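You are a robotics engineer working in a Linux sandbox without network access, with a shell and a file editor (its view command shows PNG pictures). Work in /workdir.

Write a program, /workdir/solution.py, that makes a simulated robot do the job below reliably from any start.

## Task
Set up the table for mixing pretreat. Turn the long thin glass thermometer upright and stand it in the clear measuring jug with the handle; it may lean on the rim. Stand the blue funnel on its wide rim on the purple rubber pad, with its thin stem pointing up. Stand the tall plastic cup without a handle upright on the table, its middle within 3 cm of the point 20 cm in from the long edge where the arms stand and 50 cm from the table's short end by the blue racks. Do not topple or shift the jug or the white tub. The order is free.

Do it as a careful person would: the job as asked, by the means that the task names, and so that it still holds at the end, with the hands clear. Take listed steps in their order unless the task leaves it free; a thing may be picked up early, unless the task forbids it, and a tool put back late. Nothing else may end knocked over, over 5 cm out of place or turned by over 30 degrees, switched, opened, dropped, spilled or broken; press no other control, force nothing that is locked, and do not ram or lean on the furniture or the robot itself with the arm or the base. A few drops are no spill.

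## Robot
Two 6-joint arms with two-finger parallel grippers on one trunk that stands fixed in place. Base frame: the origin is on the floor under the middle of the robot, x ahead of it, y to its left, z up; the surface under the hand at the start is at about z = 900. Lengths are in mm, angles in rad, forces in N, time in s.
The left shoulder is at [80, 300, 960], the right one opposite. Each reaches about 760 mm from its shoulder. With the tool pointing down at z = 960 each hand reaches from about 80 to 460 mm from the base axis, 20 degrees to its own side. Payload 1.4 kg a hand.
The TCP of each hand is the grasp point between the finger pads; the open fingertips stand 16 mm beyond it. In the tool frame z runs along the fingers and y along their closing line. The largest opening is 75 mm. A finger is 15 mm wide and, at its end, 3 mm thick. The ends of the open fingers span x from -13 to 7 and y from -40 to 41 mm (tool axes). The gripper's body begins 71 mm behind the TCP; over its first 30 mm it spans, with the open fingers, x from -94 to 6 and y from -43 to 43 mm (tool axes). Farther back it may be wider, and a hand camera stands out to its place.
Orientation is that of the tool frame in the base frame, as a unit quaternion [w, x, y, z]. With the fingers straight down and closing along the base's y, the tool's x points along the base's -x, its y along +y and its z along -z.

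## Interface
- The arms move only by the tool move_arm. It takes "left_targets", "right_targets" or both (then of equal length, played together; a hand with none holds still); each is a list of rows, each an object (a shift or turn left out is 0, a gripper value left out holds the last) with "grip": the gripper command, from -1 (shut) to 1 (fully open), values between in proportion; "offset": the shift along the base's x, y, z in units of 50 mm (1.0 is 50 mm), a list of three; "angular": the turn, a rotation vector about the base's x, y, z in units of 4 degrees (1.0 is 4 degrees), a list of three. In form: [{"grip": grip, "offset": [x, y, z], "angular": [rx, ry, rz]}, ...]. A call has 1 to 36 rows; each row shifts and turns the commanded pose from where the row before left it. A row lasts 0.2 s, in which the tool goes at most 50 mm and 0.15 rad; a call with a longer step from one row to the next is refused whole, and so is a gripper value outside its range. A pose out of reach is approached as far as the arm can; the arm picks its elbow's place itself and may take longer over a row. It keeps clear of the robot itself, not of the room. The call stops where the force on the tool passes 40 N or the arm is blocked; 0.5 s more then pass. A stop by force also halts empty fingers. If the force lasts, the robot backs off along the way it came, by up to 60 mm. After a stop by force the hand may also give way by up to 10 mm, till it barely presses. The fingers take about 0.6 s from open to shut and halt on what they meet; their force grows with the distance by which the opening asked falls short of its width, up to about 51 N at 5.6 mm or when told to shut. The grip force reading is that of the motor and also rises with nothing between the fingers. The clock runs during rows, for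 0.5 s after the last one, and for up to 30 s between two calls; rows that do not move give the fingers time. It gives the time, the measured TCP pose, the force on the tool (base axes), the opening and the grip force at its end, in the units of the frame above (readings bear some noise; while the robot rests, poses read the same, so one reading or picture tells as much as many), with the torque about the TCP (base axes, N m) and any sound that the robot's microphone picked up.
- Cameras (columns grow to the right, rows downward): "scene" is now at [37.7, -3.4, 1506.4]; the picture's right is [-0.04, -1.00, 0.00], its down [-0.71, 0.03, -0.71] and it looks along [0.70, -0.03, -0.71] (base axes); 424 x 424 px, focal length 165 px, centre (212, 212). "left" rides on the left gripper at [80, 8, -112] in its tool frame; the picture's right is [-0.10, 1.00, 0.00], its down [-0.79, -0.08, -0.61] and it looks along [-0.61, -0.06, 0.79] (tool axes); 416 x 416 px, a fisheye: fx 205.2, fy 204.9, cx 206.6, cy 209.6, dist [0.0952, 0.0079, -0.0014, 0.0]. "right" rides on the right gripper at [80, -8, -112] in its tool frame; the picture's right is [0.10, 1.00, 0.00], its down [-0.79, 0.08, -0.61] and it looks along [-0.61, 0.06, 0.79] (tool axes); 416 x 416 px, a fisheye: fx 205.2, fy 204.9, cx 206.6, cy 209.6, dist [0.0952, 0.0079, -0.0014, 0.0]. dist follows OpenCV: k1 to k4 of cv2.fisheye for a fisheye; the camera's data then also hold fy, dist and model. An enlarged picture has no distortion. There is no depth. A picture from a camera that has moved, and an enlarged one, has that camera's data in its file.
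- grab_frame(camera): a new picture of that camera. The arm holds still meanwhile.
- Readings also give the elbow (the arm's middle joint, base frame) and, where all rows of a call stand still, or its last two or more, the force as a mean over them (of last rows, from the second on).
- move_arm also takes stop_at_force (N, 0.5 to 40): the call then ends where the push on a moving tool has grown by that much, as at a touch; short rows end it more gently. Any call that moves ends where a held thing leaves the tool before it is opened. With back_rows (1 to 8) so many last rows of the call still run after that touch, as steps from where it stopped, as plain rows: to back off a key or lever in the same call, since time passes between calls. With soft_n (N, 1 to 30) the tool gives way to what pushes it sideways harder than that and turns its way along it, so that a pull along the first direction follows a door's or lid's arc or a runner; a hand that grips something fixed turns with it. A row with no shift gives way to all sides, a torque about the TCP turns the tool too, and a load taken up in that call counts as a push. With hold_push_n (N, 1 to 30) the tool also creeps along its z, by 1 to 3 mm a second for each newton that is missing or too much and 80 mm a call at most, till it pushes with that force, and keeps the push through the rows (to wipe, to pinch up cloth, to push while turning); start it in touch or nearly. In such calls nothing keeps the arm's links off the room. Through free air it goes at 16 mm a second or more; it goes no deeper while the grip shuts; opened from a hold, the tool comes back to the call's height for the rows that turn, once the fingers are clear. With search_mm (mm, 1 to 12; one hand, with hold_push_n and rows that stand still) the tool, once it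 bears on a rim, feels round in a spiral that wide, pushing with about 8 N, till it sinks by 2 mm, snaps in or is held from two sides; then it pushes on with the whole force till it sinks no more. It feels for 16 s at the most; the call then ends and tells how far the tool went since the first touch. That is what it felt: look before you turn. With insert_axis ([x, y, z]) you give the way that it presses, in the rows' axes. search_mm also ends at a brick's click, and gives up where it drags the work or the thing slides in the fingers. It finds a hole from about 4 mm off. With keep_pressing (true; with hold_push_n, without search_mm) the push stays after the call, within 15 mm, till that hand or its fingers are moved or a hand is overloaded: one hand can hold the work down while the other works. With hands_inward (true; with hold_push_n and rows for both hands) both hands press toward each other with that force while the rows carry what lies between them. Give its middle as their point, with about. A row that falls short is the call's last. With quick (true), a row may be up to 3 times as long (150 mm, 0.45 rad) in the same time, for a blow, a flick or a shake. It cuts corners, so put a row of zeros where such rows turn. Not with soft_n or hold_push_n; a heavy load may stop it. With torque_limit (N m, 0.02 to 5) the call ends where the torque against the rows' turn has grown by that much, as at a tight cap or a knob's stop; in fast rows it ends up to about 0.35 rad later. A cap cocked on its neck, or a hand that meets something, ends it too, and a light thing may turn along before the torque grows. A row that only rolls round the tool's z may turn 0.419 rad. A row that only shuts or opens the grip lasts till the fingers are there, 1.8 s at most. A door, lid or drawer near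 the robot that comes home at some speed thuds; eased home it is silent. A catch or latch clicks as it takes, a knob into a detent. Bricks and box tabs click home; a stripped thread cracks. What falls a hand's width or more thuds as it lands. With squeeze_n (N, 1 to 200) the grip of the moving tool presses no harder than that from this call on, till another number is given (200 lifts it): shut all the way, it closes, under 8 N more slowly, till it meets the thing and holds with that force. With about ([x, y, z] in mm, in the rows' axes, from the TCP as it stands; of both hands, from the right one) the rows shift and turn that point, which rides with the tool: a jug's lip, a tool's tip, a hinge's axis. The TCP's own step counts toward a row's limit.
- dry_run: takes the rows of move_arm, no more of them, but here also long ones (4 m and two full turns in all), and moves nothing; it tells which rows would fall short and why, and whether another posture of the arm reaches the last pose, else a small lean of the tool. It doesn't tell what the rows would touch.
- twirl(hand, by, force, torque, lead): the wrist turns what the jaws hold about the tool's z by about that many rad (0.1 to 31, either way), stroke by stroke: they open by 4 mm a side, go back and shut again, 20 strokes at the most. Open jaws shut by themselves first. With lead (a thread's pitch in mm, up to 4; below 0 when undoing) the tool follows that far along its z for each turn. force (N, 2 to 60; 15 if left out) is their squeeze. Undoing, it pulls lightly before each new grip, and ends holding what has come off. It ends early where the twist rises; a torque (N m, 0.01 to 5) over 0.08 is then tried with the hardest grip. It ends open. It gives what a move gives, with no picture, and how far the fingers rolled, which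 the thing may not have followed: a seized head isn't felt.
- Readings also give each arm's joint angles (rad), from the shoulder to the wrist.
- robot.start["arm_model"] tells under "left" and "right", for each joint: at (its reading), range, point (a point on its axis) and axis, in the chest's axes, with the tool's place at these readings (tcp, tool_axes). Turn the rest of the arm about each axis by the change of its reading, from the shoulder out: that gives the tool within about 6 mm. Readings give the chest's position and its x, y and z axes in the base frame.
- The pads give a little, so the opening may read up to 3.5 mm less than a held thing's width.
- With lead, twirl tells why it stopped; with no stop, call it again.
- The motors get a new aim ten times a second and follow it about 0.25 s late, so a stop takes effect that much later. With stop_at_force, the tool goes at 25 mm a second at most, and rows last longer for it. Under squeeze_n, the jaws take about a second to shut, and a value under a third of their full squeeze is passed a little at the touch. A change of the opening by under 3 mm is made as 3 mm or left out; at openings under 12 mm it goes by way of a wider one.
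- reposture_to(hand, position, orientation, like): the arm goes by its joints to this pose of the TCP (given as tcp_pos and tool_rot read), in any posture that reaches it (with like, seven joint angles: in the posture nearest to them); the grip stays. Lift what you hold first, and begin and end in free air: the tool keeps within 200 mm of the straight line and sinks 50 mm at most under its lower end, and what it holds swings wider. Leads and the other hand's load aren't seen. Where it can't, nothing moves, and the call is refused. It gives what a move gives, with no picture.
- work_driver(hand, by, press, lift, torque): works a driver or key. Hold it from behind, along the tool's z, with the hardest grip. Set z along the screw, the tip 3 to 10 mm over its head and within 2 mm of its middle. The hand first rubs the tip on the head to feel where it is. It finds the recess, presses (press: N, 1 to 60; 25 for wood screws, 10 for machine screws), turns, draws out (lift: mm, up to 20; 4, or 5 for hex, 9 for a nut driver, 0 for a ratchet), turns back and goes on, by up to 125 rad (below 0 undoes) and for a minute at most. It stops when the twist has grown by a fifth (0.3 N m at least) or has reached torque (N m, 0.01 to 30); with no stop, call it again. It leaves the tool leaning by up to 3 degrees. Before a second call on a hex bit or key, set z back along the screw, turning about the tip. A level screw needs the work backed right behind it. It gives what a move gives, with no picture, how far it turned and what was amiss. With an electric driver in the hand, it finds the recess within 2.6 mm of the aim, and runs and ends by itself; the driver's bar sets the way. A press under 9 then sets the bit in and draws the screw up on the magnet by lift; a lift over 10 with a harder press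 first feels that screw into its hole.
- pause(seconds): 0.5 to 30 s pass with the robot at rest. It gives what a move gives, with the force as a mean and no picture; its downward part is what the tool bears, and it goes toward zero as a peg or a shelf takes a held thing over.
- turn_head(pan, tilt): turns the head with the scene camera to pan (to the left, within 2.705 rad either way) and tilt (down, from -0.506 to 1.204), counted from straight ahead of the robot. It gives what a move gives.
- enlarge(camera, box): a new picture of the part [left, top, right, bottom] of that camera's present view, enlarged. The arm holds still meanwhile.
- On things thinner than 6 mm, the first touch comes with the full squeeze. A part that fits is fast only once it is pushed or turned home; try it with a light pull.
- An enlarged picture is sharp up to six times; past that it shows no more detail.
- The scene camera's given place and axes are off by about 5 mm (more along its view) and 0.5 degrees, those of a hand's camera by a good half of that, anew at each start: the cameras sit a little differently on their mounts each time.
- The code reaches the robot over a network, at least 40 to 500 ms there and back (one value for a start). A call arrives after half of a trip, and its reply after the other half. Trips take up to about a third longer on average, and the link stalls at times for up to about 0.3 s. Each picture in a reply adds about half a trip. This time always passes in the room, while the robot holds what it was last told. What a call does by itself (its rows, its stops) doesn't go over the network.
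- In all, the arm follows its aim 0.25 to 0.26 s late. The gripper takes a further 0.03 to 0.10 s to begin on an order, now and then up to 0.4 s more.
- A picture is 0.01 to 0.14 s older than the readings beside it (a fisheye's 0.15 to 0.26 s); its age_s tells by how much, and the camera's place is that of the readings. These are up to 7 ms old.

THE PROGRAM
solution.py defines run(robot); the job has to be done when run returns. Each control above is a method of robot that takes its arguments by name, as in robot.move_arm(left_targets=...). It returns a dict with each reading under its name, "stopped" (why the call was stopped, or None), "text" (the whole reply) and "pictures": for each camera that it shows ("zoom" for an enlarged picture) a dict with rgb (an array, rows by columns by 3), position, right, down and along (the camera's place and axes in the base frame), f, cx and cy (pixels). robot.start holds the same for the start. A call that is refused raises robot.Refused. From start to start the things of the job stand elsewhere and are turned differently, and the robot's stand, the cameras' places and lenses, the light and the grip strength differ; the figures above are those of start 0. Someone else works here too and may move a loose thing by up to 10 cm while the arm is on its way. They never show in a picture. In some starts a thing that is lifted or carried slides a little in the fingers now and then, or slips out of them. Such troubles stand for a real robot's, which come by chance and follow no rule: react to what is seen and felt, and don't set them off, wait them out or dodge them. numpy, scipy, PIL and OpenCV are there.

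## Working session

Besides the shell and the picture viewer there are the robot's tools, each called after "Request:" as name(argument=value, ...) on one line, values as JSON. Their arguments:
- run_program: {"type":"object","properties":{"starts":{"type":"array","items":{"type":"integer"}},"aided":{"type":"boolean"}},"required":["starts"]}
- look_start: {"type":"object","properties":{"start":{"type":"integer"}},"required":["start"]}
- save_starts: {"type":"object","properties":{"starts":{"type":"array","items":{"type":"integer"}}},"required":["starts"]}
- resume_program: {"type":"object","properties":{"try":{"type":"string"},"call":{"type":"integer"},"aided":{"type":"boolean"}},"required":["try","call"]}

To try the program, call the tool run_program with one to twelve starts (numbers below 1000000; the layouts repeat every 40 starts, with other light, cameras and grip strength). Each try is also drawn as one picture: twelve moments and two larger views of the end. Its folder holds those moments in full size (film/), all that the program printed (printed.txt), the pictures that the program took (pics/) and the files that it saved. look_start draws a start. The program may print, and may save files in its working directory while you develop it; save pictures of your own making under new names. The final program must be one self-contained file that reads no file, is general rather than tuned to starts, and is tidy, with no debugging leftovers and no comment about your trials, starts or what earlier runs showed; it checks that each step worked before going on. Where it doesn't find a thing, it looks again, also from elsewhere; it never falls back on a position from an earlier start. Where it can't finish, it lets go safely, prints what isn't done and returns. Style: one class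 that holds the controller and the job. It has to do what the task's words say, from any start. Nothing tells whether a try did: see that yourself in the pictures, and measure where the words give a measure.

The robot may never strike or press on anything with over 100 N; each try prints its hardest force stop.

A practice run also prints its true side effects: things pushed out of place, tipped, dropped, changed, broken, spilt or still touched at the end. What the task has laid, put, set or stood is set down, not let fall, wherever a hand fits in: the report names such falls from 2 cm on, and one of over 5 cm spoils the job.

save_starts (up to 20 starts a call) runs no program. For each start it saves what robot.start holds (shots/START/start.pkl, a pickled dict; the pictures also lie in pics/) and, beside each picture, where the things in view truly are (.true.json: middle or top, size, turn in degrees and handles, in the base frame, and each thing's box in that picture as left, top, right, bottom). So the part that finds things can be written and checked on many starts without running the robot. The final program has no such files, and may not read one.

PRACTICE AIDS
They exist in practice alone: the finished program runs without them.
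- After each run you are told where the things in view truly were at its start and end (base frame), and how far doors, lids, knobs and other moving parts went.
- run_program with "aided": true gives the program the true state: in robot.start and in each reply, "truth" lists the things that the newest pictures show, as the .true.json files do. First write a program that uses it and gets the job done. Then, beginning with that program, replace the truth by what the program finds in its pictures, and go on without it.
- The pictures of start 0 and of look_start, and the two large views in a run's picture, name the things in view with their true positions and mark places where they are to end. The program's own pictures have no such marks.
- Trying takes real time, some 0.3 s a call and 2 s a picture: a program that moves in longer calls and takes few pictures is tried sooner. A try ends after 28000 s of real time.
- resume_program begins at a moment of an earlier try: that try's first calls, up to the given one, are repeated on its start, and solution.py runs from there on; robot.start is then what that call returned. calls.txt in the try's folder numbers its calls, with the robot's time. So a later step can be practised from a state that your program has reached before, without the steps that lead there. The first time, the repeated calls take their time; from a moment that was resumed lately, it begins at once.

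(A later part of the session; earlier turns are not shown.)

```bash
cd /workdir && ls && wc -l src/*.py && cmp solution.py clean_058.py && echo same && diff -r src src_bak_058 | head -300
```

```text
__pycache__
clean_035.py
clean_040.py
clean_042.py
clean_051.py
clean_053.py
clean_058.py
dev
m.png
pics
runs
sheet0.png
sheet1.png
sheet2.png
sheet3.png
shots
solution.py
src
src_bak_017
src_bak_029
src_bak_032
src_bak_033
src_bak_035
src_bak_036
src_bak_040
src_bak_042
src_bak_048
src_bak_051
src_bak_053
src_bak_058
start0
tab.py
   108 src/a_head.py
   172 src/b_optics.py
   241 src/c_find.py
   230 src/d_kin.py
   345 src/e_plan.py
   139 src/f_move.py
   313 src/g_look.py
   368 src/h_job.py
  1916 total
same
diff -r src/a_head.py src_bak_058/a_head.py
67,68d66
< MAX_SWING = np.radians(15.0)    # of the thermometer in the fingers; beyond it, it is laid down and taken anew
< LAYING_SLOPES = np.radians([30.0, 45.0])
diff -r src/e_plan.py src_bak_058/e_plan.py
35,38d34
<     def swung(self, grip, angle):
<         """The grip once the thermometer has swung that far about the jaws' closing line, its bulb from the hand."""
<         return grip @ self.shift([0, 0, 12]) @ self.turn(1, np.sign(grip[1, 1]) * angle) @ self.shift([0, 0, -12])
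< 
82,86c78,79
<         costs, poses = np.full((len(grips), len(frames)), np.inf), frames @ grips[:, None]
<         usable = ~np.isnan(self.joints_for(hand, poses)[..., 0])
<         if name == 'rod' and not in_jug:        # it may overhang, but the fingertips need the table under them
<             usable &= self.edge_gap((poses @ self.shift([0, 0, 16]))[..., :3, 3]) > 4
<         g, f = np.nonzero(usable)
---
>         costs = np.full((len(grips), len(frames)), np.inf)
>         g, f = np.nonzero(~np.isnan(self.joints_for(hand, frames @ grips[:, None])[..., 0]))
255,269d247
< 
<     def descents(self, hand, grip, swing):
<         """Free places for a thermometer that has swung in the fingers, each with the joint angles that lower it there.
< 
<         It comes down aslant on its bulb, so that the table turns it back into the grip.
<         """
<         cylinders, shares = self.obstacles(self.scene, 'rod'), np.linspace(1, 0, 7)
<         for slope in np.minimum(swing, LAYING_SLOPES):
<             heights = self.shift(np.outer(CARRY_LIFT['rod'] + shares * grip[0, 3] * np.sin(slope), UP))
<             for place in self.stopovers('rod', self.scene):
<                 frames = self.frames_at('rod', place)
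<                 q = self.joints_for(hand, heights @ frames @ self.swung(grip, shares * (swing - slope)))
<                 if not np.isnan(q).any() and self.effort(hand, q[:, None], cylinders, 10)[0] < 8:
<                     if np.isfinite(self.rate('rod', hand, frames, grip[None], cylinders)[0][0]):
<                         yield place, q
diff -r src/g_look.py src_bak_058/g_look.py
193,207d192
<     def sight_swing(self, hand, grip):
<         """How far the scene camera sees the held thermometer swung in the fingers; 0 if its bulb doesn't show."""
<         swings = np.radians(np.arange(-14.0, 125.0))
<         frames = self.true_pose(hand) @ np.linalg.inv(self.swung(grip, swings))
<         bulbs = (frames @ self.shift([BULB_AT, 0, 0]))[:, :3, 3]
<         view = self.close_up(np.vstack([bulbs + 20 * UP, bulbs - 20 * UP]))
<         scales = view['focal'][0] / np.linalg.norm(bulbs - view['eye'], axis=1)
<         weights = np.zeros(len(swings))
<         for strength, pixels in self.patches(view, 'red'):
<             misses = np.linalg.norm(self.project(view, bulbs) - pixels.mean(0), axis=1) / scales
<             likeness = np.minimum(strength / scales ** 2, 10) * (len(pixels) < 300 * scales ** 2)
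<             weights = np.maximum(weights, likeness * np.exp(-2 * (misses / 45) ** 2))
<         near = (swings < MAX_SWING - 0.05) & (weights > 0.5 * weights.max())
<         return swings[weights.argmax()] if weights.max() > 2 and not near.any() else 0.0
< 
diff -r src/h_job.py src_bak_058/h_job.py
175,177d174
<         if swing := self.sight_swing(hand, transfer['seen grip']):
<             transfer['swing'] = swing
<             raise self.Trouble('the thermometer has swung round in the fingers')
244,256d240
<     def lay_swung(self, transfer):
<         """Lays a thermometer that has swung in the fingers on a free place; whether there was a way to one."""
<         hand, grip, swing = transfer['hand'], transfer['seen grip'], transfer['swing']
<         cylinders, load = self.obstacles(self.scene, 'rod'), self.load('rod', self.swung(grip, swing))
<         for place, q in itertools.islice(self.descents(hand, grip, swing), 12):
<             path = self.low_path(hand, self.true_joints(hand), q[0], cylinders, load)
<             if path is not None:
<                 self.follow(hand, path, 0.6)
<                 self.follow(hand, self.through(q, 0.04), 0.25)
<                 self.set_down(transfer, self.frames_at('rod', place)[0])
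<                 return True
<         return False
< 
260,261d243
<         if 'swing' in transfer and self.lay_swung(transfer):
<             return
287c269
<         """Takes one thing to its new place; after trouble, that grip and those near it are trusted less."""
---
>         """Takes one thing to its new place; after trouble, that grip is trusted less."""
305,307c287
<             apart = np.linalg.norm((self.grips[name] - transfer['grip'])[:, :3, 3], axis=1)
<             self.mistrust[name, hand] += 0.7 * (apart < 15)
<             self.mistrust[name, hand][transfer['number']] += 0.8
---
>             self.mistrust[name, hand][transfer['number']] += 1.5
```

```bash
cd /workdir && cat src/a_head.py src/e_plan.py
```

```text
"""Sets the table for mixing pretreat: thermometer into the jug, funnel onto the pad, cup onto its spot.

Lengths are in mm and angles in radians unless a name or comment says degrees.
"""
import itertools

import cv2
import numpy as np
from scipy.optimize import least_squares, minimize
from scipy.spatial.transform import Rotation

UP = np.array([0.0, 0.0, 1.0])
TABLE_Z = 900.0
TABLE_DEPTH = 766.0
WORK_LENGTH = 1000.0            # of free table, from the short end to the sleeve press
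PRESS_TOP = 1045.0
SPOT_IN, SPOT_ALONG = 200.0, 500.0

# Turned things as (radius, height) from the foot up.
PROFILE = {
    'cup': [(35.0, 0.0), (47.0, 136.0), (48.7, 138.5)],
    'funnel': [(57.5, 0.0), (57.5, 4.0), (8.0, 70.0), (5.6, 125.0)],
    'jug': [(50.0, 0.0), (60.0, 145.0)],
    'tub': [(31.0, 0.0), (43.0, 98.0), (47.0, 98.1), (47.0, 108.0)],
}
# The room that they take up, with handle or tab, as cylinders (radius, top).
ENVELOPE = {'cup': [(50, 141)], 'tub': [(49, 110)], 'jug': [(112, 147)],
            'funnel': [(78, 8), (50, 30), (30, 60), (12, 126)]}
JUG_PARTS = [(0, 62), (-42, 32), (87, 26)]      # body, spout and handle as (distance toward the handle, radius)
# How well an outline has to show to the scene camera, and to a hand's camera.
MIN_MERIT = {'cup': 0.6, 'jug': 0.58, 'tub': 0.45, 'rod': 0.35}
SIGHT_MERIT = {'cup': 0.38, 'funnel': 0.45, 'rod': 0.45}
GLARE = 263.5                   # a view's brightness from which on the picture is washed out
PAD_SIZE = (150.0, 85.0, 12.0)
ROD_LENGTH, ROD_RADIUS, SHAFT_RADIUS = 300.0, 5.0, 4.2
BULB_AT, COLLAR_AT = 8.5, 281.5     # from the thermometer's lower end

SIDE = {'left': 1.0, 'right': -1.0}
JOINT_LOW = np.array([-2.0, -1.51, 0.42, -1.51, -1.51, -2.035])
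JOINT_HIGH = np.array([2.0, 2.035, 2.95, 1.51, 1.51, 2.035])
JOINT_RESERVE = np.array([0.1, 0.1, 0.25, 0.16, 0.16, 0.2])  # that a plan should leave to the limits
JOINT_SWAY = np.array([3.0, 3.0, 2.0, 1.0, 1.0, 0.5])        # how much each joint counts in a path's length
JOINT_FRICTION = np.array([0.001, 0.013, 0.010, 0.009, 0.0015, 0.001])
# The independent ways in which the true joint angles stray from their readings, one standard deviation each.
PLAY_MODES = np.radians([[0.5, 0, 0, 0, 0, 0], [0, 2.5, -3.3, 2.8, 0, 0], [0, 0.45, 0.2, 0, 0, 0],
                         [0, 0, 0, 1.1, 0, 0], [0.35, 0, 0, 0, 1.8, 0], [0, 0, 0, 0, 0, 3.5]])
FLEX = np.array([0, -0.5, 1, -0.5, 0, 0])                    # hardly moves the tool of a stretched arm
WRIST_TO_TCP = np.array([44.0, 0.0, 166.3])
HOME = np.array([1.22, -0.30, 1.20, 1.00, 0.0, 0.0])         # hand high and out to the side
FOLDED = [(-0.45, 1.55, 1.45), (-0.55, 1.35, 1.45)]          # shoulder, elbow and wrist on the way there
LOOKOUT = (0.0, 1.25, 1.4)                                   # and with the hand's camera over the table
MAX_OPENING = 75.0

# The hand as balls (x, y, z, radius) in the tool frame; a finger's y counts from its inner face.
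FINGER_BALLS = np.array([(0, 1, 9, 7), (-4, 3, -8, 11), (-12, 6, -27, 18), (-14, 10, -52, 20),
                         (-55, 8, -55, 24)], float)
HAND_BALLS = np.array([(-44, 0, -95, 50), (-44, 0, -135, 40), (-44, 0, -166, 42), (-88, 0, -166, 36),
                       (45, 0, -120, 20), (80, 0, -112, 18)], float)
ARM_RADIUS = 40.0

OPENING = {'cup': 28.0, 'funnel': 50.0, 'rod': 36.0}
SQUEEZE = {'cup': 25.0, 'funnel': 20.0, 'rod': 22.0}
MAY_MOVE = 100.0                # how far someone else may shift a thing
CARRY_LIFT = {'cup': 30.0, 'funnel': 45.0, 'rod': 30.0}     # a funnel that slides down the fingers has to clear the pad
CARRY_PACE = {'cup': 0.25, 'funnel': 0.6, 'rod': 0.6}       # a tall cup that slips at speed tips over as it lands
ROD_LEAN, ROD_OFF_MIDDLE = np.radians(5.5), 35.0
MAX_SWING = np.radians(15.0)    # of the thermometer in the fingers; beyond it, it is laid down and taken anew
LAYING_SLOPES = np.radians([30.0, 45.0])
JUG_FLOOR = 4.0
OVER_JUG = 185.0                # of the thermometer's lower end, from the jug's floor
# A thing that stands too far from the arms' axes for a sure grip is first drawn nearer: with the shut fingers
# as far as these reach, and beyond that with the thermometer as a rake.
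FAR = {'cup': 700.0, 'funnel': 752.0}
FINGER_REACH = 772.0
CALM_ELBOW = 0.53               # with a straighter elbow the arm may begin to swing
SWEPT_AT = {'cup': (41.0, 66.0), 'funnel': (7.5, 90.0)}     # radius and height, low enough for it not to tip
STOPOVER_COST = 6.0
MAX_TRANSFERS, MAX_SWEEPS = 12, 16                          # of one thing

THINGS = ('pad', 'rod', 'funnel', 'cup', 'jug', 'tub')
TASKS = {'cup': 'the cup does not stand on its spot', 'funnel': 'the funnel does not stand on the pad',
         'rod': 'the thermometer does not stand in the jug'}


class PretreatTable:
    """Looks at the table, plans one transfer, makes it, and looks again till all three things stand right."""

    class Trouble(Exception):
        """A step didn't work out."""

    def __init__(self, robot):
        self.robot = robot
        self.mishaps = self.Trouble, robot.Refused, ValueError      # the last from a fit that breaks down
        self.reading = robot.start
        self.aim = {hand: self.read_pose(hand) for hand in SIDE}    # the commanded poses
        self.play = {hand: np.zeros(6) for hand in SIDE}            # true joint angles less their readings
        self.head_error = np.zeros(6)
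        self.head_tilt = self.lens = self.corner = self.inward = None
        self.handle = None                                          # the ways that the jug's handle may point
        self.scene, self.last_seen = {}, {}                         # the things' places, now and at earlier looks
        self.laid = {name: [] for name in TASKS}                    # the places that each thing was brought to
        self.missed = {name: [] for name in TASKS}                  # and where a hand's camera didn't make it out
        self.sweep_limit = dict.fromkeys(FAR, FINGER_REACH)         # how far off the fingers still get beside a thing
        self.grips, self.grip_costs = {}, {}
        for name, grips in (('cup', self.cup_grips()), ('funnel', self.funnel_grips()), ('rod', self.rod_grips())):
            self.grips[name], self.grip_costs[name] = (np.array(column) for column in zip(*grips))
        self.mistrust = {(name, hand): np.zeros(len(grips)) for name, grips in self.grips.items() for hand in SIDE}

    # ------------------------------------------------------------------ grips
    # A grip is the tool's pose in the thing's own frame; each comes with a cost that is low for a sure one.

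    def facing(self, tilt):
        """The tool pointing along x and down by that many degrees, closing sideways, its camera underneath."""
        return self.turn(1, np.radians(90.0 + tilt))

    def cup_grips(self):
        """The cup is wider than the jaws open, so it is pinched by its wall, one finger inside the rim."""
        for side, tilt in itertools.product((1, -1), (15, 18, 22, 26, 32, 40, 50, 60, 70)):
            slope = np.tan(np.radians(tilt))
            depth = min(17.0, 30 * slope)
            corner = [(depth / slope - min(depth * slope, 13)) / 2, 0, -depth]
            wall = self.shift([0, side * 47.3, 140]) @ self.turn(0, -side * np.radians(5))
            pose = wall @ self.shift(corner) @ self.facing(tilt) @ self.shift([-6.5, 0, -16])
            yield pose, (17 - depth) ** 2 / 8 + abs(tilt - 45) / 60

    def funnel_grips(self):
        """The funnel is taken by its stem."""
        for tilt, short in itertools.product((0, 4, 8, 14, 22, 32, 45, 60, 75), (2, 9)):
            height = 106 + max(0, 10 - tilt)
            pose = self.shift([0, 0, height]) @ self.facing(tilt) @ self.shift([0, 0, -short])
            yield pose, abs(tilt - 30) / 30 + (short / 4) ** 2

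    def rod_grips(self):
        """The thermometer is taken from above, with the fingertips down on the table."""
        choices = (45, 90, 150, 205, 230, 255), (40, 50, 62, 75, 90, 103), (-8, 0, 8), (0, np.pi)
        for at, tilt, lean, flip in itertools.product(*choices):
            sine, cosine = np.sin(np.radians(tilt)), np.cos(np.radians(tilt))
            beyond = 16 - (ROD_RADIUS - 0.5 - 6.5 * abs(cosine)) / sine
            pose = (self.shift([at, 0, 0]) @ self.turn(0, np.radians(lean)) @ self.turn(2, flip)
                    @ self.facing(tilt) @ self.shift([0, 0, -beyond]))
            yield pose, ((tilt - 90) / 25) ** 2 + abs(lean) / 6 + ((at - 190) / 75) ** 2

    def swung(self, grip, angle):
        """The grip once the thermometer has swung that far about the jaws' closing line, its bulb from the hand."""
        return grip @ self.shift([0, 0, 12]) @ self.turn(1, np.sign(grip[1, 1]) * angle) @ self.shift([0, 0, -12])

    def frames_at(self, name, place):
        """The frames that a thing can be given at a place on the table; a turned thing can face any way."""
        if name == 'rod':
            return (self.shift(place[0]) @ self.turn(2, np.arctan2(place[1][1], place[1][0])))[None]
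        return self.shift(place) @ self.turn(2, np.radians(np.arange(-120.0, 121.0, 5.0)))

    def frames_in_jug(self, jug):
        """The frames of the thermometer standing in the jug, leaning a little toward the nearest part of the rim."""
        toward, spin = (a.ravel() for a in np.meshgrid(np.arange(8) * np.pi / 4, np.arange(24) * np.pi / 12))
        return (self.shift(jug + JUG_FLOOR * UP) @ self.turn(2, toward) @ self.shift([ROD_OFF_MIDDLE, 0, 0])
                @ self.turn(1, ROD_LEAN - np.pi / 2) @ self.turn(0, spin))

    def approach(self, name, hand, pose):
        """Where the open hand waits before it takes a thing at that pose, and where it goes after letting go."""
        if name == 'cup':
            return self.shift(28 * UP) @ pose @ self.shift([0, 0, -14])
        if name == 'funnel':
            return self.shift(6 * UP) @ pose @ self.shift([0, 0, -42])
        return self.drawn_back(hand, pose, 40, 10)

    def lifted(self, name, hand, pose):
        return self.drawn_back(hand, pose, CARRY_LIFT[name], 0.4 * CARRY_LIFT[name])

    def key_poses(self, name, hand, frames, grips, in_jug):
        """The tool at a thing, with the fingers withdrawn from it, and with the thing lifted."""
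        at = frames @ grips
        if in_jug:
            inward = -ROD_OFF_MIDDLE * self.unit(frames[..., :3, 0] * [1, 1, 0])
            return at, at @ self.shift([0, 0, -85]), self.shift(inward + OVER_JUG * UP) @ at
        return at, self.approach(name, hand, at), self.lifted(name, hand, at)

    def effort(self, hand, q, cylinders, opening):
        """The cost of each series of postures (q by step, series and joint); inf where the arm lacks reach or room."""
        costs, reached = np.full(q.shape[1], np.inf), ~np.isnan(q).any((0, 2))
        q = q[:, reached]
        gap = self.clearance(hand, q, cylinders, opening).min(0)
        strain = self.strain(q).max(0).sum(-1)
        twist = np.maximum(0.8 - q[0, :, 2], 0) + q[0, :, 4] ** 2 + 0.1 * q[0, :, 5] ** 2
        costs[reached] = np.where(gap > 6, (np.maximum(30 - gap, 0) / 12) ** 2 + strain + twist, np.inf)
        return costs

    def rate(self, name, hand, frames, grips, cylinders, in_jug=False):
        """For each grip, the cost of using it in the best of the frames (inf if in none), and that frame."""
        costs, poses = np.full((len(grips), len(frames)), np.inf), frames @ grips[:, None]
        usable = ~np.isnan(self.joints_for(hand, poses)[..., 0])
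        if name == 'rod' and not in_jug:        # it may overhang, but the fingertips need the table under them
            usable &= self.edge_gap((poses @ self.shift([0, 0, 16]))[..., :3, 3]) > 4
        g, f = np.nonzero(usable)
        q = np.stack([self.joints_for(hand, pose) for pose in self.key_poses(name, hand, frames[f], grips[g], in_jug)])
        costs[g, f] = self.effort(hand, q, cylinders, OPENING[name])
        return costs.min(1), frames[costs.argmin(1)]

    # ------------------------------------------------------------------ planning
    # A transfer names a thing, a hand, a grip, the thing's frames 'from' and 'to', and its new place.
    # A place is a foot on the table; for the thermometer and the pad it is a point and a direction.

    def room_for(self, name, place, scene, *skip):
        """How much room a thing has at a place on the table."""
        balls = self.body_balls(name)
        centres = self.apply(self.frames_at(name, place)[0], balls[:, :3])
        to_edge = np.inf if 'pad' in skip else self.edge_gap(centres).min()
        return min(self.gaps(centres, balls[:, 3], self.obstacles(scene, name, *skip)), to_edge)

    def destination(self, name, scene):
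        """Where a thing is to end, or None while that place is taken."""
        if name == 'rod':
            return (scene['jug'], UP) if 'jug' in scene else None
        if name == 'funnel':
            free = 'pad' in scene and self.room_for(name, scene['pad'][0], scene, 'pad') > 0
            return scene['pad'][0] if free else None
        spot = self.on_table(SPOT_IN, SPOT_ALONG)
        nearby = [spot] + list(spot + 12 * self.heading(np.arange(8) * np.pi / 4))
        return next((place for place in nearby if self.room_for(name, place, scene) > 10), None)

    def stopovers(self, name, scene):
        """Free places where a thing can be set down for a new grip or for the other hand, the handiest first."""
        if name == 'rod':
            ways = self.heading(np.arange(12) * np.pi / 6)
            places = [(p + ROD_RADIUS * UP - 200 * way, way) for p in self.grid(60, 60) for way in ways]
            costs = [np.linalg.norm(held - self.mount('right')) + 0.5 * np.linalg.norm(held - self.mount('left'))
                     - 80 * way @ self.heading(self.bearing('right', held))
                     for held, way in ((end + 220 * way, way) for end, way in places)]
        else:
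            places = self.grid(85, 45)
            costs = [sum(abs(np.linalg.norm(p - self.mount(hand)) - 520) for hand in SIDE)
                     + 0.3 * np.linalg.norm(p - scene[name]) for p in places]
        order = np.argsort(costs + 75 * np.array([self.brink(name, place) for place in places]))
        return (places[k] for k in order if self.room_for(name, places[k], scene) > 35)

    def brink(self, name, place):
        """A cost for a place so near the table's edge that the thing could go over if it slipped there."""
        middle = place[0] + ROD_LENGTH / 2 * place[1] if name == 'rod' else place
        return max(115 - self.edge_gap(middle), 0) / 25

    @staticmethod
    def stands(name, place):
        """Whether this is the thermometer, and upright."""
        return name == 'rod' and place[1][2] > 0.5

    def site(self, name, place, scene):
        """The rating of every grip of either hand on a thing at that place."""
        in_jug = self.stands(name, place)
        frames = self.frames_in_jug(place[0]) if in_jug else self.frames_at(name, place)
        cylinders = self.obstacles(scene, name)
        return {hand: self.rate(name, hand, frames, self.grips[name], cylinders, in_jug) for hand in SIDE}

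    def transfers(self, name, source, target, place):
        """The cheapest transfer of each hand between two rated sites."""
        options = []
        for hand in SIDE:
            costs = source[hand][0] + target[hand][0] + self.grip_costs[name] + self.mistrust[name, hand]
            k = costs.argmin()
            options.append({'cost': costs[k], 'name': name, 'hand': hand, 'number': k, 'grip': self.grips[name][k],
                            'from': source[hand][1][k], 'to': target[hand][1][k], 'place': place})
        return sorted((t for t in options if np.isfinite(t['cost'])), key=lambda t: t['cost'])

    def load(self, name, grip):
        """A held thing as balls in the tool frame."""
        balls = self.body_balls(name)
        return np.c_[self.apply(np.linalg.inv(grip), balls[:, :3]), balls[:, 3]]

    def carry_path(self, transfer, scene):
        """Joint angles from the lifted thing to above its new place, or None."""
        name, hand, grip = transfer['name'], transfer['hand'], transfer['grip']
        start = self.key_poses(name, hand, transfer['from'], grip, False)[2]
        end = self.key_poses(name, hand, transfer['to'], grip, self.stands(name, transfer['place']))[2]
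        cylinders, load = self.obstacles(scene, name), self.load(name, grip)
        if name == 'rod':
            return self.low_path(hand, self.joints_for(hand, start), self.joints_for(hand, end), cylinders, load)
        return self.level_path(hand, start, end, cylinders, load)

    def toll(self, transfer, scene):
        """What the ways to, with and from the thing add to a transfer's cost; inf where one of them is blocked.

        A transfer with no place is a rake, whose way is sought once the thermometer is in the hand.
        """
        name, hand, grip = transfer['name'], transfer['hand'], transfer['grip']
        if transfer['place'] is None:
            return 0.0
        in_jug = self.stands(name, transfer['place'])
        after = {**scene, name: transfer['place']}
        for frame, things, standing in ((transfer['from'], scene, False), (transfer['to'], after, in_jug)):
            waiting = self.joints_for(hand, self.key_poses(name, hand, frame, grip, standing)[1])
            if self.free_path(hand, self.home(hand), waiting, self.obstacles(things), OPENING[name]) is None:
                return np.inf
        path = self.carry_path(transfer, scene)
        if path is None:
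            return np.inf
        rise = 0.0 if in_jug else np.ptp(self.tool_pose(hand, path)[:, 2, 3])
        return rise / 40 + (name == 'cup') * (rise / 25) ** 2

    def route(self, name, scene, target, place):
        """The cost of bringing a thing to a rated site, directly or by way of a stopover, and the first transfer."""
        source, best = self.site(name, scene[name], scene), (np.inf, None)
        for direct in self.transfers(name, source, target, place):
            if direct['cost'] < best[0]:
                best = min(best, (direct['cost'] + self.toll(direct, scene), direct), key=lambda route: route[0])
        ends_reached = all(any(np.isfinite(site[hand][0]).any() for hand in SIDE) for site in (source, target))
        if best[0] < STOPOVER_COST + 3 or not ends_reached:
            return best
        routes = []
        for stop in itertools.islice(self.stopovers(name, scene), 60):
            middle, repeats = self.site(name, stop, scene), sum(np.allclose(stop, used) for used in self.laid[name])
            extra = STOPOVER_COST + self.brink(name, stop) + 4 * repeats
            legs = zip(self.transfers(name, source, middle, stop), self.transfers(name, middle, target, place)[:1])
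            routes += [(first['cost'] + second['cost'] + extra, first, second) for first, second in legs]
            if len(routes) > 8:
                break
        for cost, first, second in sorted(routes, key=lambda route: route[0])[:4]:
            if cost < best[0]:
                cost += self.toll(first, scene)
            if cost < best[0]:
                cost += self.toll(second, {**scene, name: first['place']})
            if cost < best[0]:
                best = cost, first
        return best

    def best_order(self, names, scene, known):
        """The cost of the best order in which to place these things (100 for each left out), and its first transfer."""
        if names not in known:
            options = [(100.0 * len(names), None)]
            for name in names:
                place = self.destination(name, scene)
                if place is None:
                    continue
                cost, first = self.route(name, scene, self.site(name, place, scene), place)
                if np.isfinite(cost):
                    rest = tuple(n for n in names if n != name)
                    after = self.best_order(rest, {**scene, name: place}, known)[0]
                    options.append((cost + after + 0.5 * len(rest) * (name == 'rod'), first))
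            known[names] = min(options, key=lambda option: option[0])
        return known[names]

    def next_transfer(self, names):
        """The transfer to make now, or None.

        Where things are in the way, it makes do with less room round the jug, or sets one aside, even a placed one.
        """
        options = [self.best_order(names, self.scene, {})]
        if options[0][0] >= 100 and self.handle is None and 'jug' in self.scene:
            self.handle = self.find_handle(self.view_round(self.scene['jug'], 150, 145), self.scene['jug'])
            return self.next_transfer(names)
        for name in (*names, *(name for name in ('cup', 'funnel') if self.is_done(name))):
            if min(cost for cost, _ in options) < 100:
                break
            source = self.site(name, self.scene[name], self.scene)
            places = list(itertools.islice(self.stopovers(name, self.scene), 120))
            asides = (t for place in places[::8]
                      for t in self.transfers(name, source, self.site(name, place, self.scene), place)[:1])
            unplaced = names if name in names else (*names, name)
            for first in itertools.islice((t for t in asides if np.isfinite(self.toll(t, self.scene))), 5):
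                after = self.best_order(unplaced, {**self.scene, name: first['place']}, {})[0]
                options.append((first['cost'] + STOPOVER_COST + after, first))
                if after < 100:
                    break
        return min(options, key=lambda option: option[0])[1]

    def descents(self, hand, grip, swing):
        """Free places for a thermometer that has swung in the fingers, each with the joint angles that lower it there.

        It comes down aslant on its bulb, so that the table turns it back into the grip.
        """
        cylinders, shares = self.obstacles(self.scene, 'rod'), np.linspace(1, 0, 7)
        for slope in np.minimum(swing, LAYING_SLOPES):
            heights = self.shift(np.outer(CARRY_LIFT['rod'] + shares * grip[0, 3] * np.sin(slope), UP))
            for place in self.stopovers('rod', self.scene):
                frames = self.frames_at('rod', place)
                q = self.joints_for(hand, heights @ frames @ self.swung(grip, shares * (swing - slope)))
                if not np.isnan(q).any() and self.effort(hand, q[:, None], cylinders, 10)[0] < 8:
                    if np.isfinite(self.rate('rod', hand, frames, grip[None], cylinders)[0][0]):
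                        yield place, q

    def sweep_poses(self, name, hand, side, slant, overlap):
        """Poses of shut fingers that come beside a thing and push it sideways and nearer; and where it ends."""
        (radius, height), foot, stroke = SWEPT_AT[name], self.scene[name], 2.0 * overlap - 14
        drawn = overlap - 0.8 * stroke
        track = np.array([(-60, -16), (overlap, -10), (overlap, 1), (drawn, stroke), (drawn - 60, stroke - 20)])
        frame = self.shift(foot) @ self.turn(2, self.bearing(hand, foot) + side * slant)
        tips = self.shift(np.c_[track[:, 0], side * (track[:, 1] - radius), np.full(len(track), height)])
        poses = frame @ tips @ self.facing(5) @ self.turn(2, side * np.pi / 2) @ self.shift([-7, 0, -16])
        return poses, self.apply(frame, stroke * np.array([[-0.33, side, 0]]))[0]

    def best_sweep(self, name, hand, sides):
        """The sweep that brings a thing the most nearer and leaves it room, with a calm arm if possible; or None."""
        cylinders, foot, options = self.obstacles(self.scene, name), self.scene[name], []
        for side, slant, overlap in itertools.product(sides, np.radians(np.arange(-9, 20, 3)), range(14, 46, 2)):
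            poses, place = self.sweep_poses(name, hand, side, slant, overlap)
            q = self.joints_for(hand, poses)
            if not np.isnan(q).any() and self.clearance(hand, q, cylinders, 0).min() > 8:
                room = min(self.room_for(name, p, self.scene) for p in (place, (foot + place) / 2))
                gain = np.linalg.norm(foot - self.mount(hand)) - np.linalg.norm(place - self.mount(hand))
                if room > 10 and gain > 2:
                    worth = gain * min(room + 20, 70) / (1 + self.brink(name, place))
                    worth *= 1.0 if (q - self.play[hand])[:, 2].min() > CALM_ELBOW else 0.5
                    options.append({'worth': worth, 'name': name, 'hand': hand, 'side': side, 'poses': poses})
        return max(options, key=lambda sweep: sweep['worth'], default=None)

    def next_sweep(self, names):
        """A sweep for one of these things that stands too far off for a sure grip, or None."""
        for name in names:
            distance, hand = self.remoteness(self.scene[name])
            sweep = self.best_sweep(name, hand, (1, -1)) if FAR[name] < distance < self.sweep_limit[name] else None
            if sweep is not None:
                return sweep
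        return None

    def rakes(self, name, hand):
        """Ways for the level thermometer to slide in slanted behind a thing, draw it nearer and back off.

        Gives the thermometer's frames on the way, a cost that falls with the gain, and where the thing ends.
        """
        (radius, height), foot = SWEPT_AT[name], self.scene[name]
        scene = {other: place for other, place in self.scene.items() if other != 'rod'}
        balls, cylinders = self.body_balls('rod'), self.obstacles(scene, name, 'rod')
        ends = [self.turn(2, np.pi), self.shift([-ROD_LENGTH, 0, 0])]
        for side, slant, stroke in itertools.product((1, -1), np.radians((25, 35, 45, 55)), (50, 90, 130)):
            frame, drawn = self.shift(foot) @ self.turn(2, self.bearing(hand, foot) + side * slant), 0.27 * stroke
            tips = np.array([(-70, -35), (45, -35), (45, -5), (45 - drawn, stroke - 5), (25 - drawn, stroke - 40)])
            track = frame @ self.shift(np.c_[tips[:, 0], side * (tips[:, 1] - radius), np.full(len(tips), height)])
            passed = np.array([(-drawn, stroke, 0), (0, stroke, 0), (-drawn / 2, stroke / 2, 0)])
            places = self.apply(frame, passed * [1, side, 1])
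            room = min(self.room_for(name, place, scene, 'rod') for place in places)
            if room > 12 and self.gaps(self.apply(track @ ends[0], balls[:, :3]), balls[:, 3], cylinders).min() > 25:
                cost = (max(self.remoteness(places[0])[0] - FAR[name], -20) / 12 + max(40 - room, 0) / 10
                        + 2 * self.brink(name, places[0]))
                for end, spin in itertools.product(ends, np.radians((-90, -75, -60, 60, 75, 90))):
                    yield track @ end @ self.turn(0, spin), cost, places[0]

    def rate_rakes(self, name, hand, grips):
        """For each grip on the thermometer, the cost of the best rake (inf if there is none), and that rake."""
        rakes, costs = list(self.rakes(name, hand)), [np.full(len(grips), np.inf)]
        cylinders = self.obstacles(self.scene, 'rod')
        for track, cost, _ in rakes:
            costs.append(cost + self.effort(hand, self.joints_for(hand, track[:, None] @ grips), cylinders, 10))
        return np.min(costs, 0), [[None, *rakes][k] for k in np.argmin(costs, 0)]

    def next_rake(self, names):
        """A transfer in which the thermometer rakes one of these things nearer, or is laid ready for that; or None."""
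        for name in names:
            target = {hand: self.rate_rakes(name, hand, self.grips['rod']) for hand in SIDE}
            first = self.route('rod', self.scene, target, None)[1]
            if first is not None and first['place'] is None:
                return {**first, 'raked': name, 'place': self.scene['rod'], 'to': first['from']}
            if first is not None:
                return first
        return None
```

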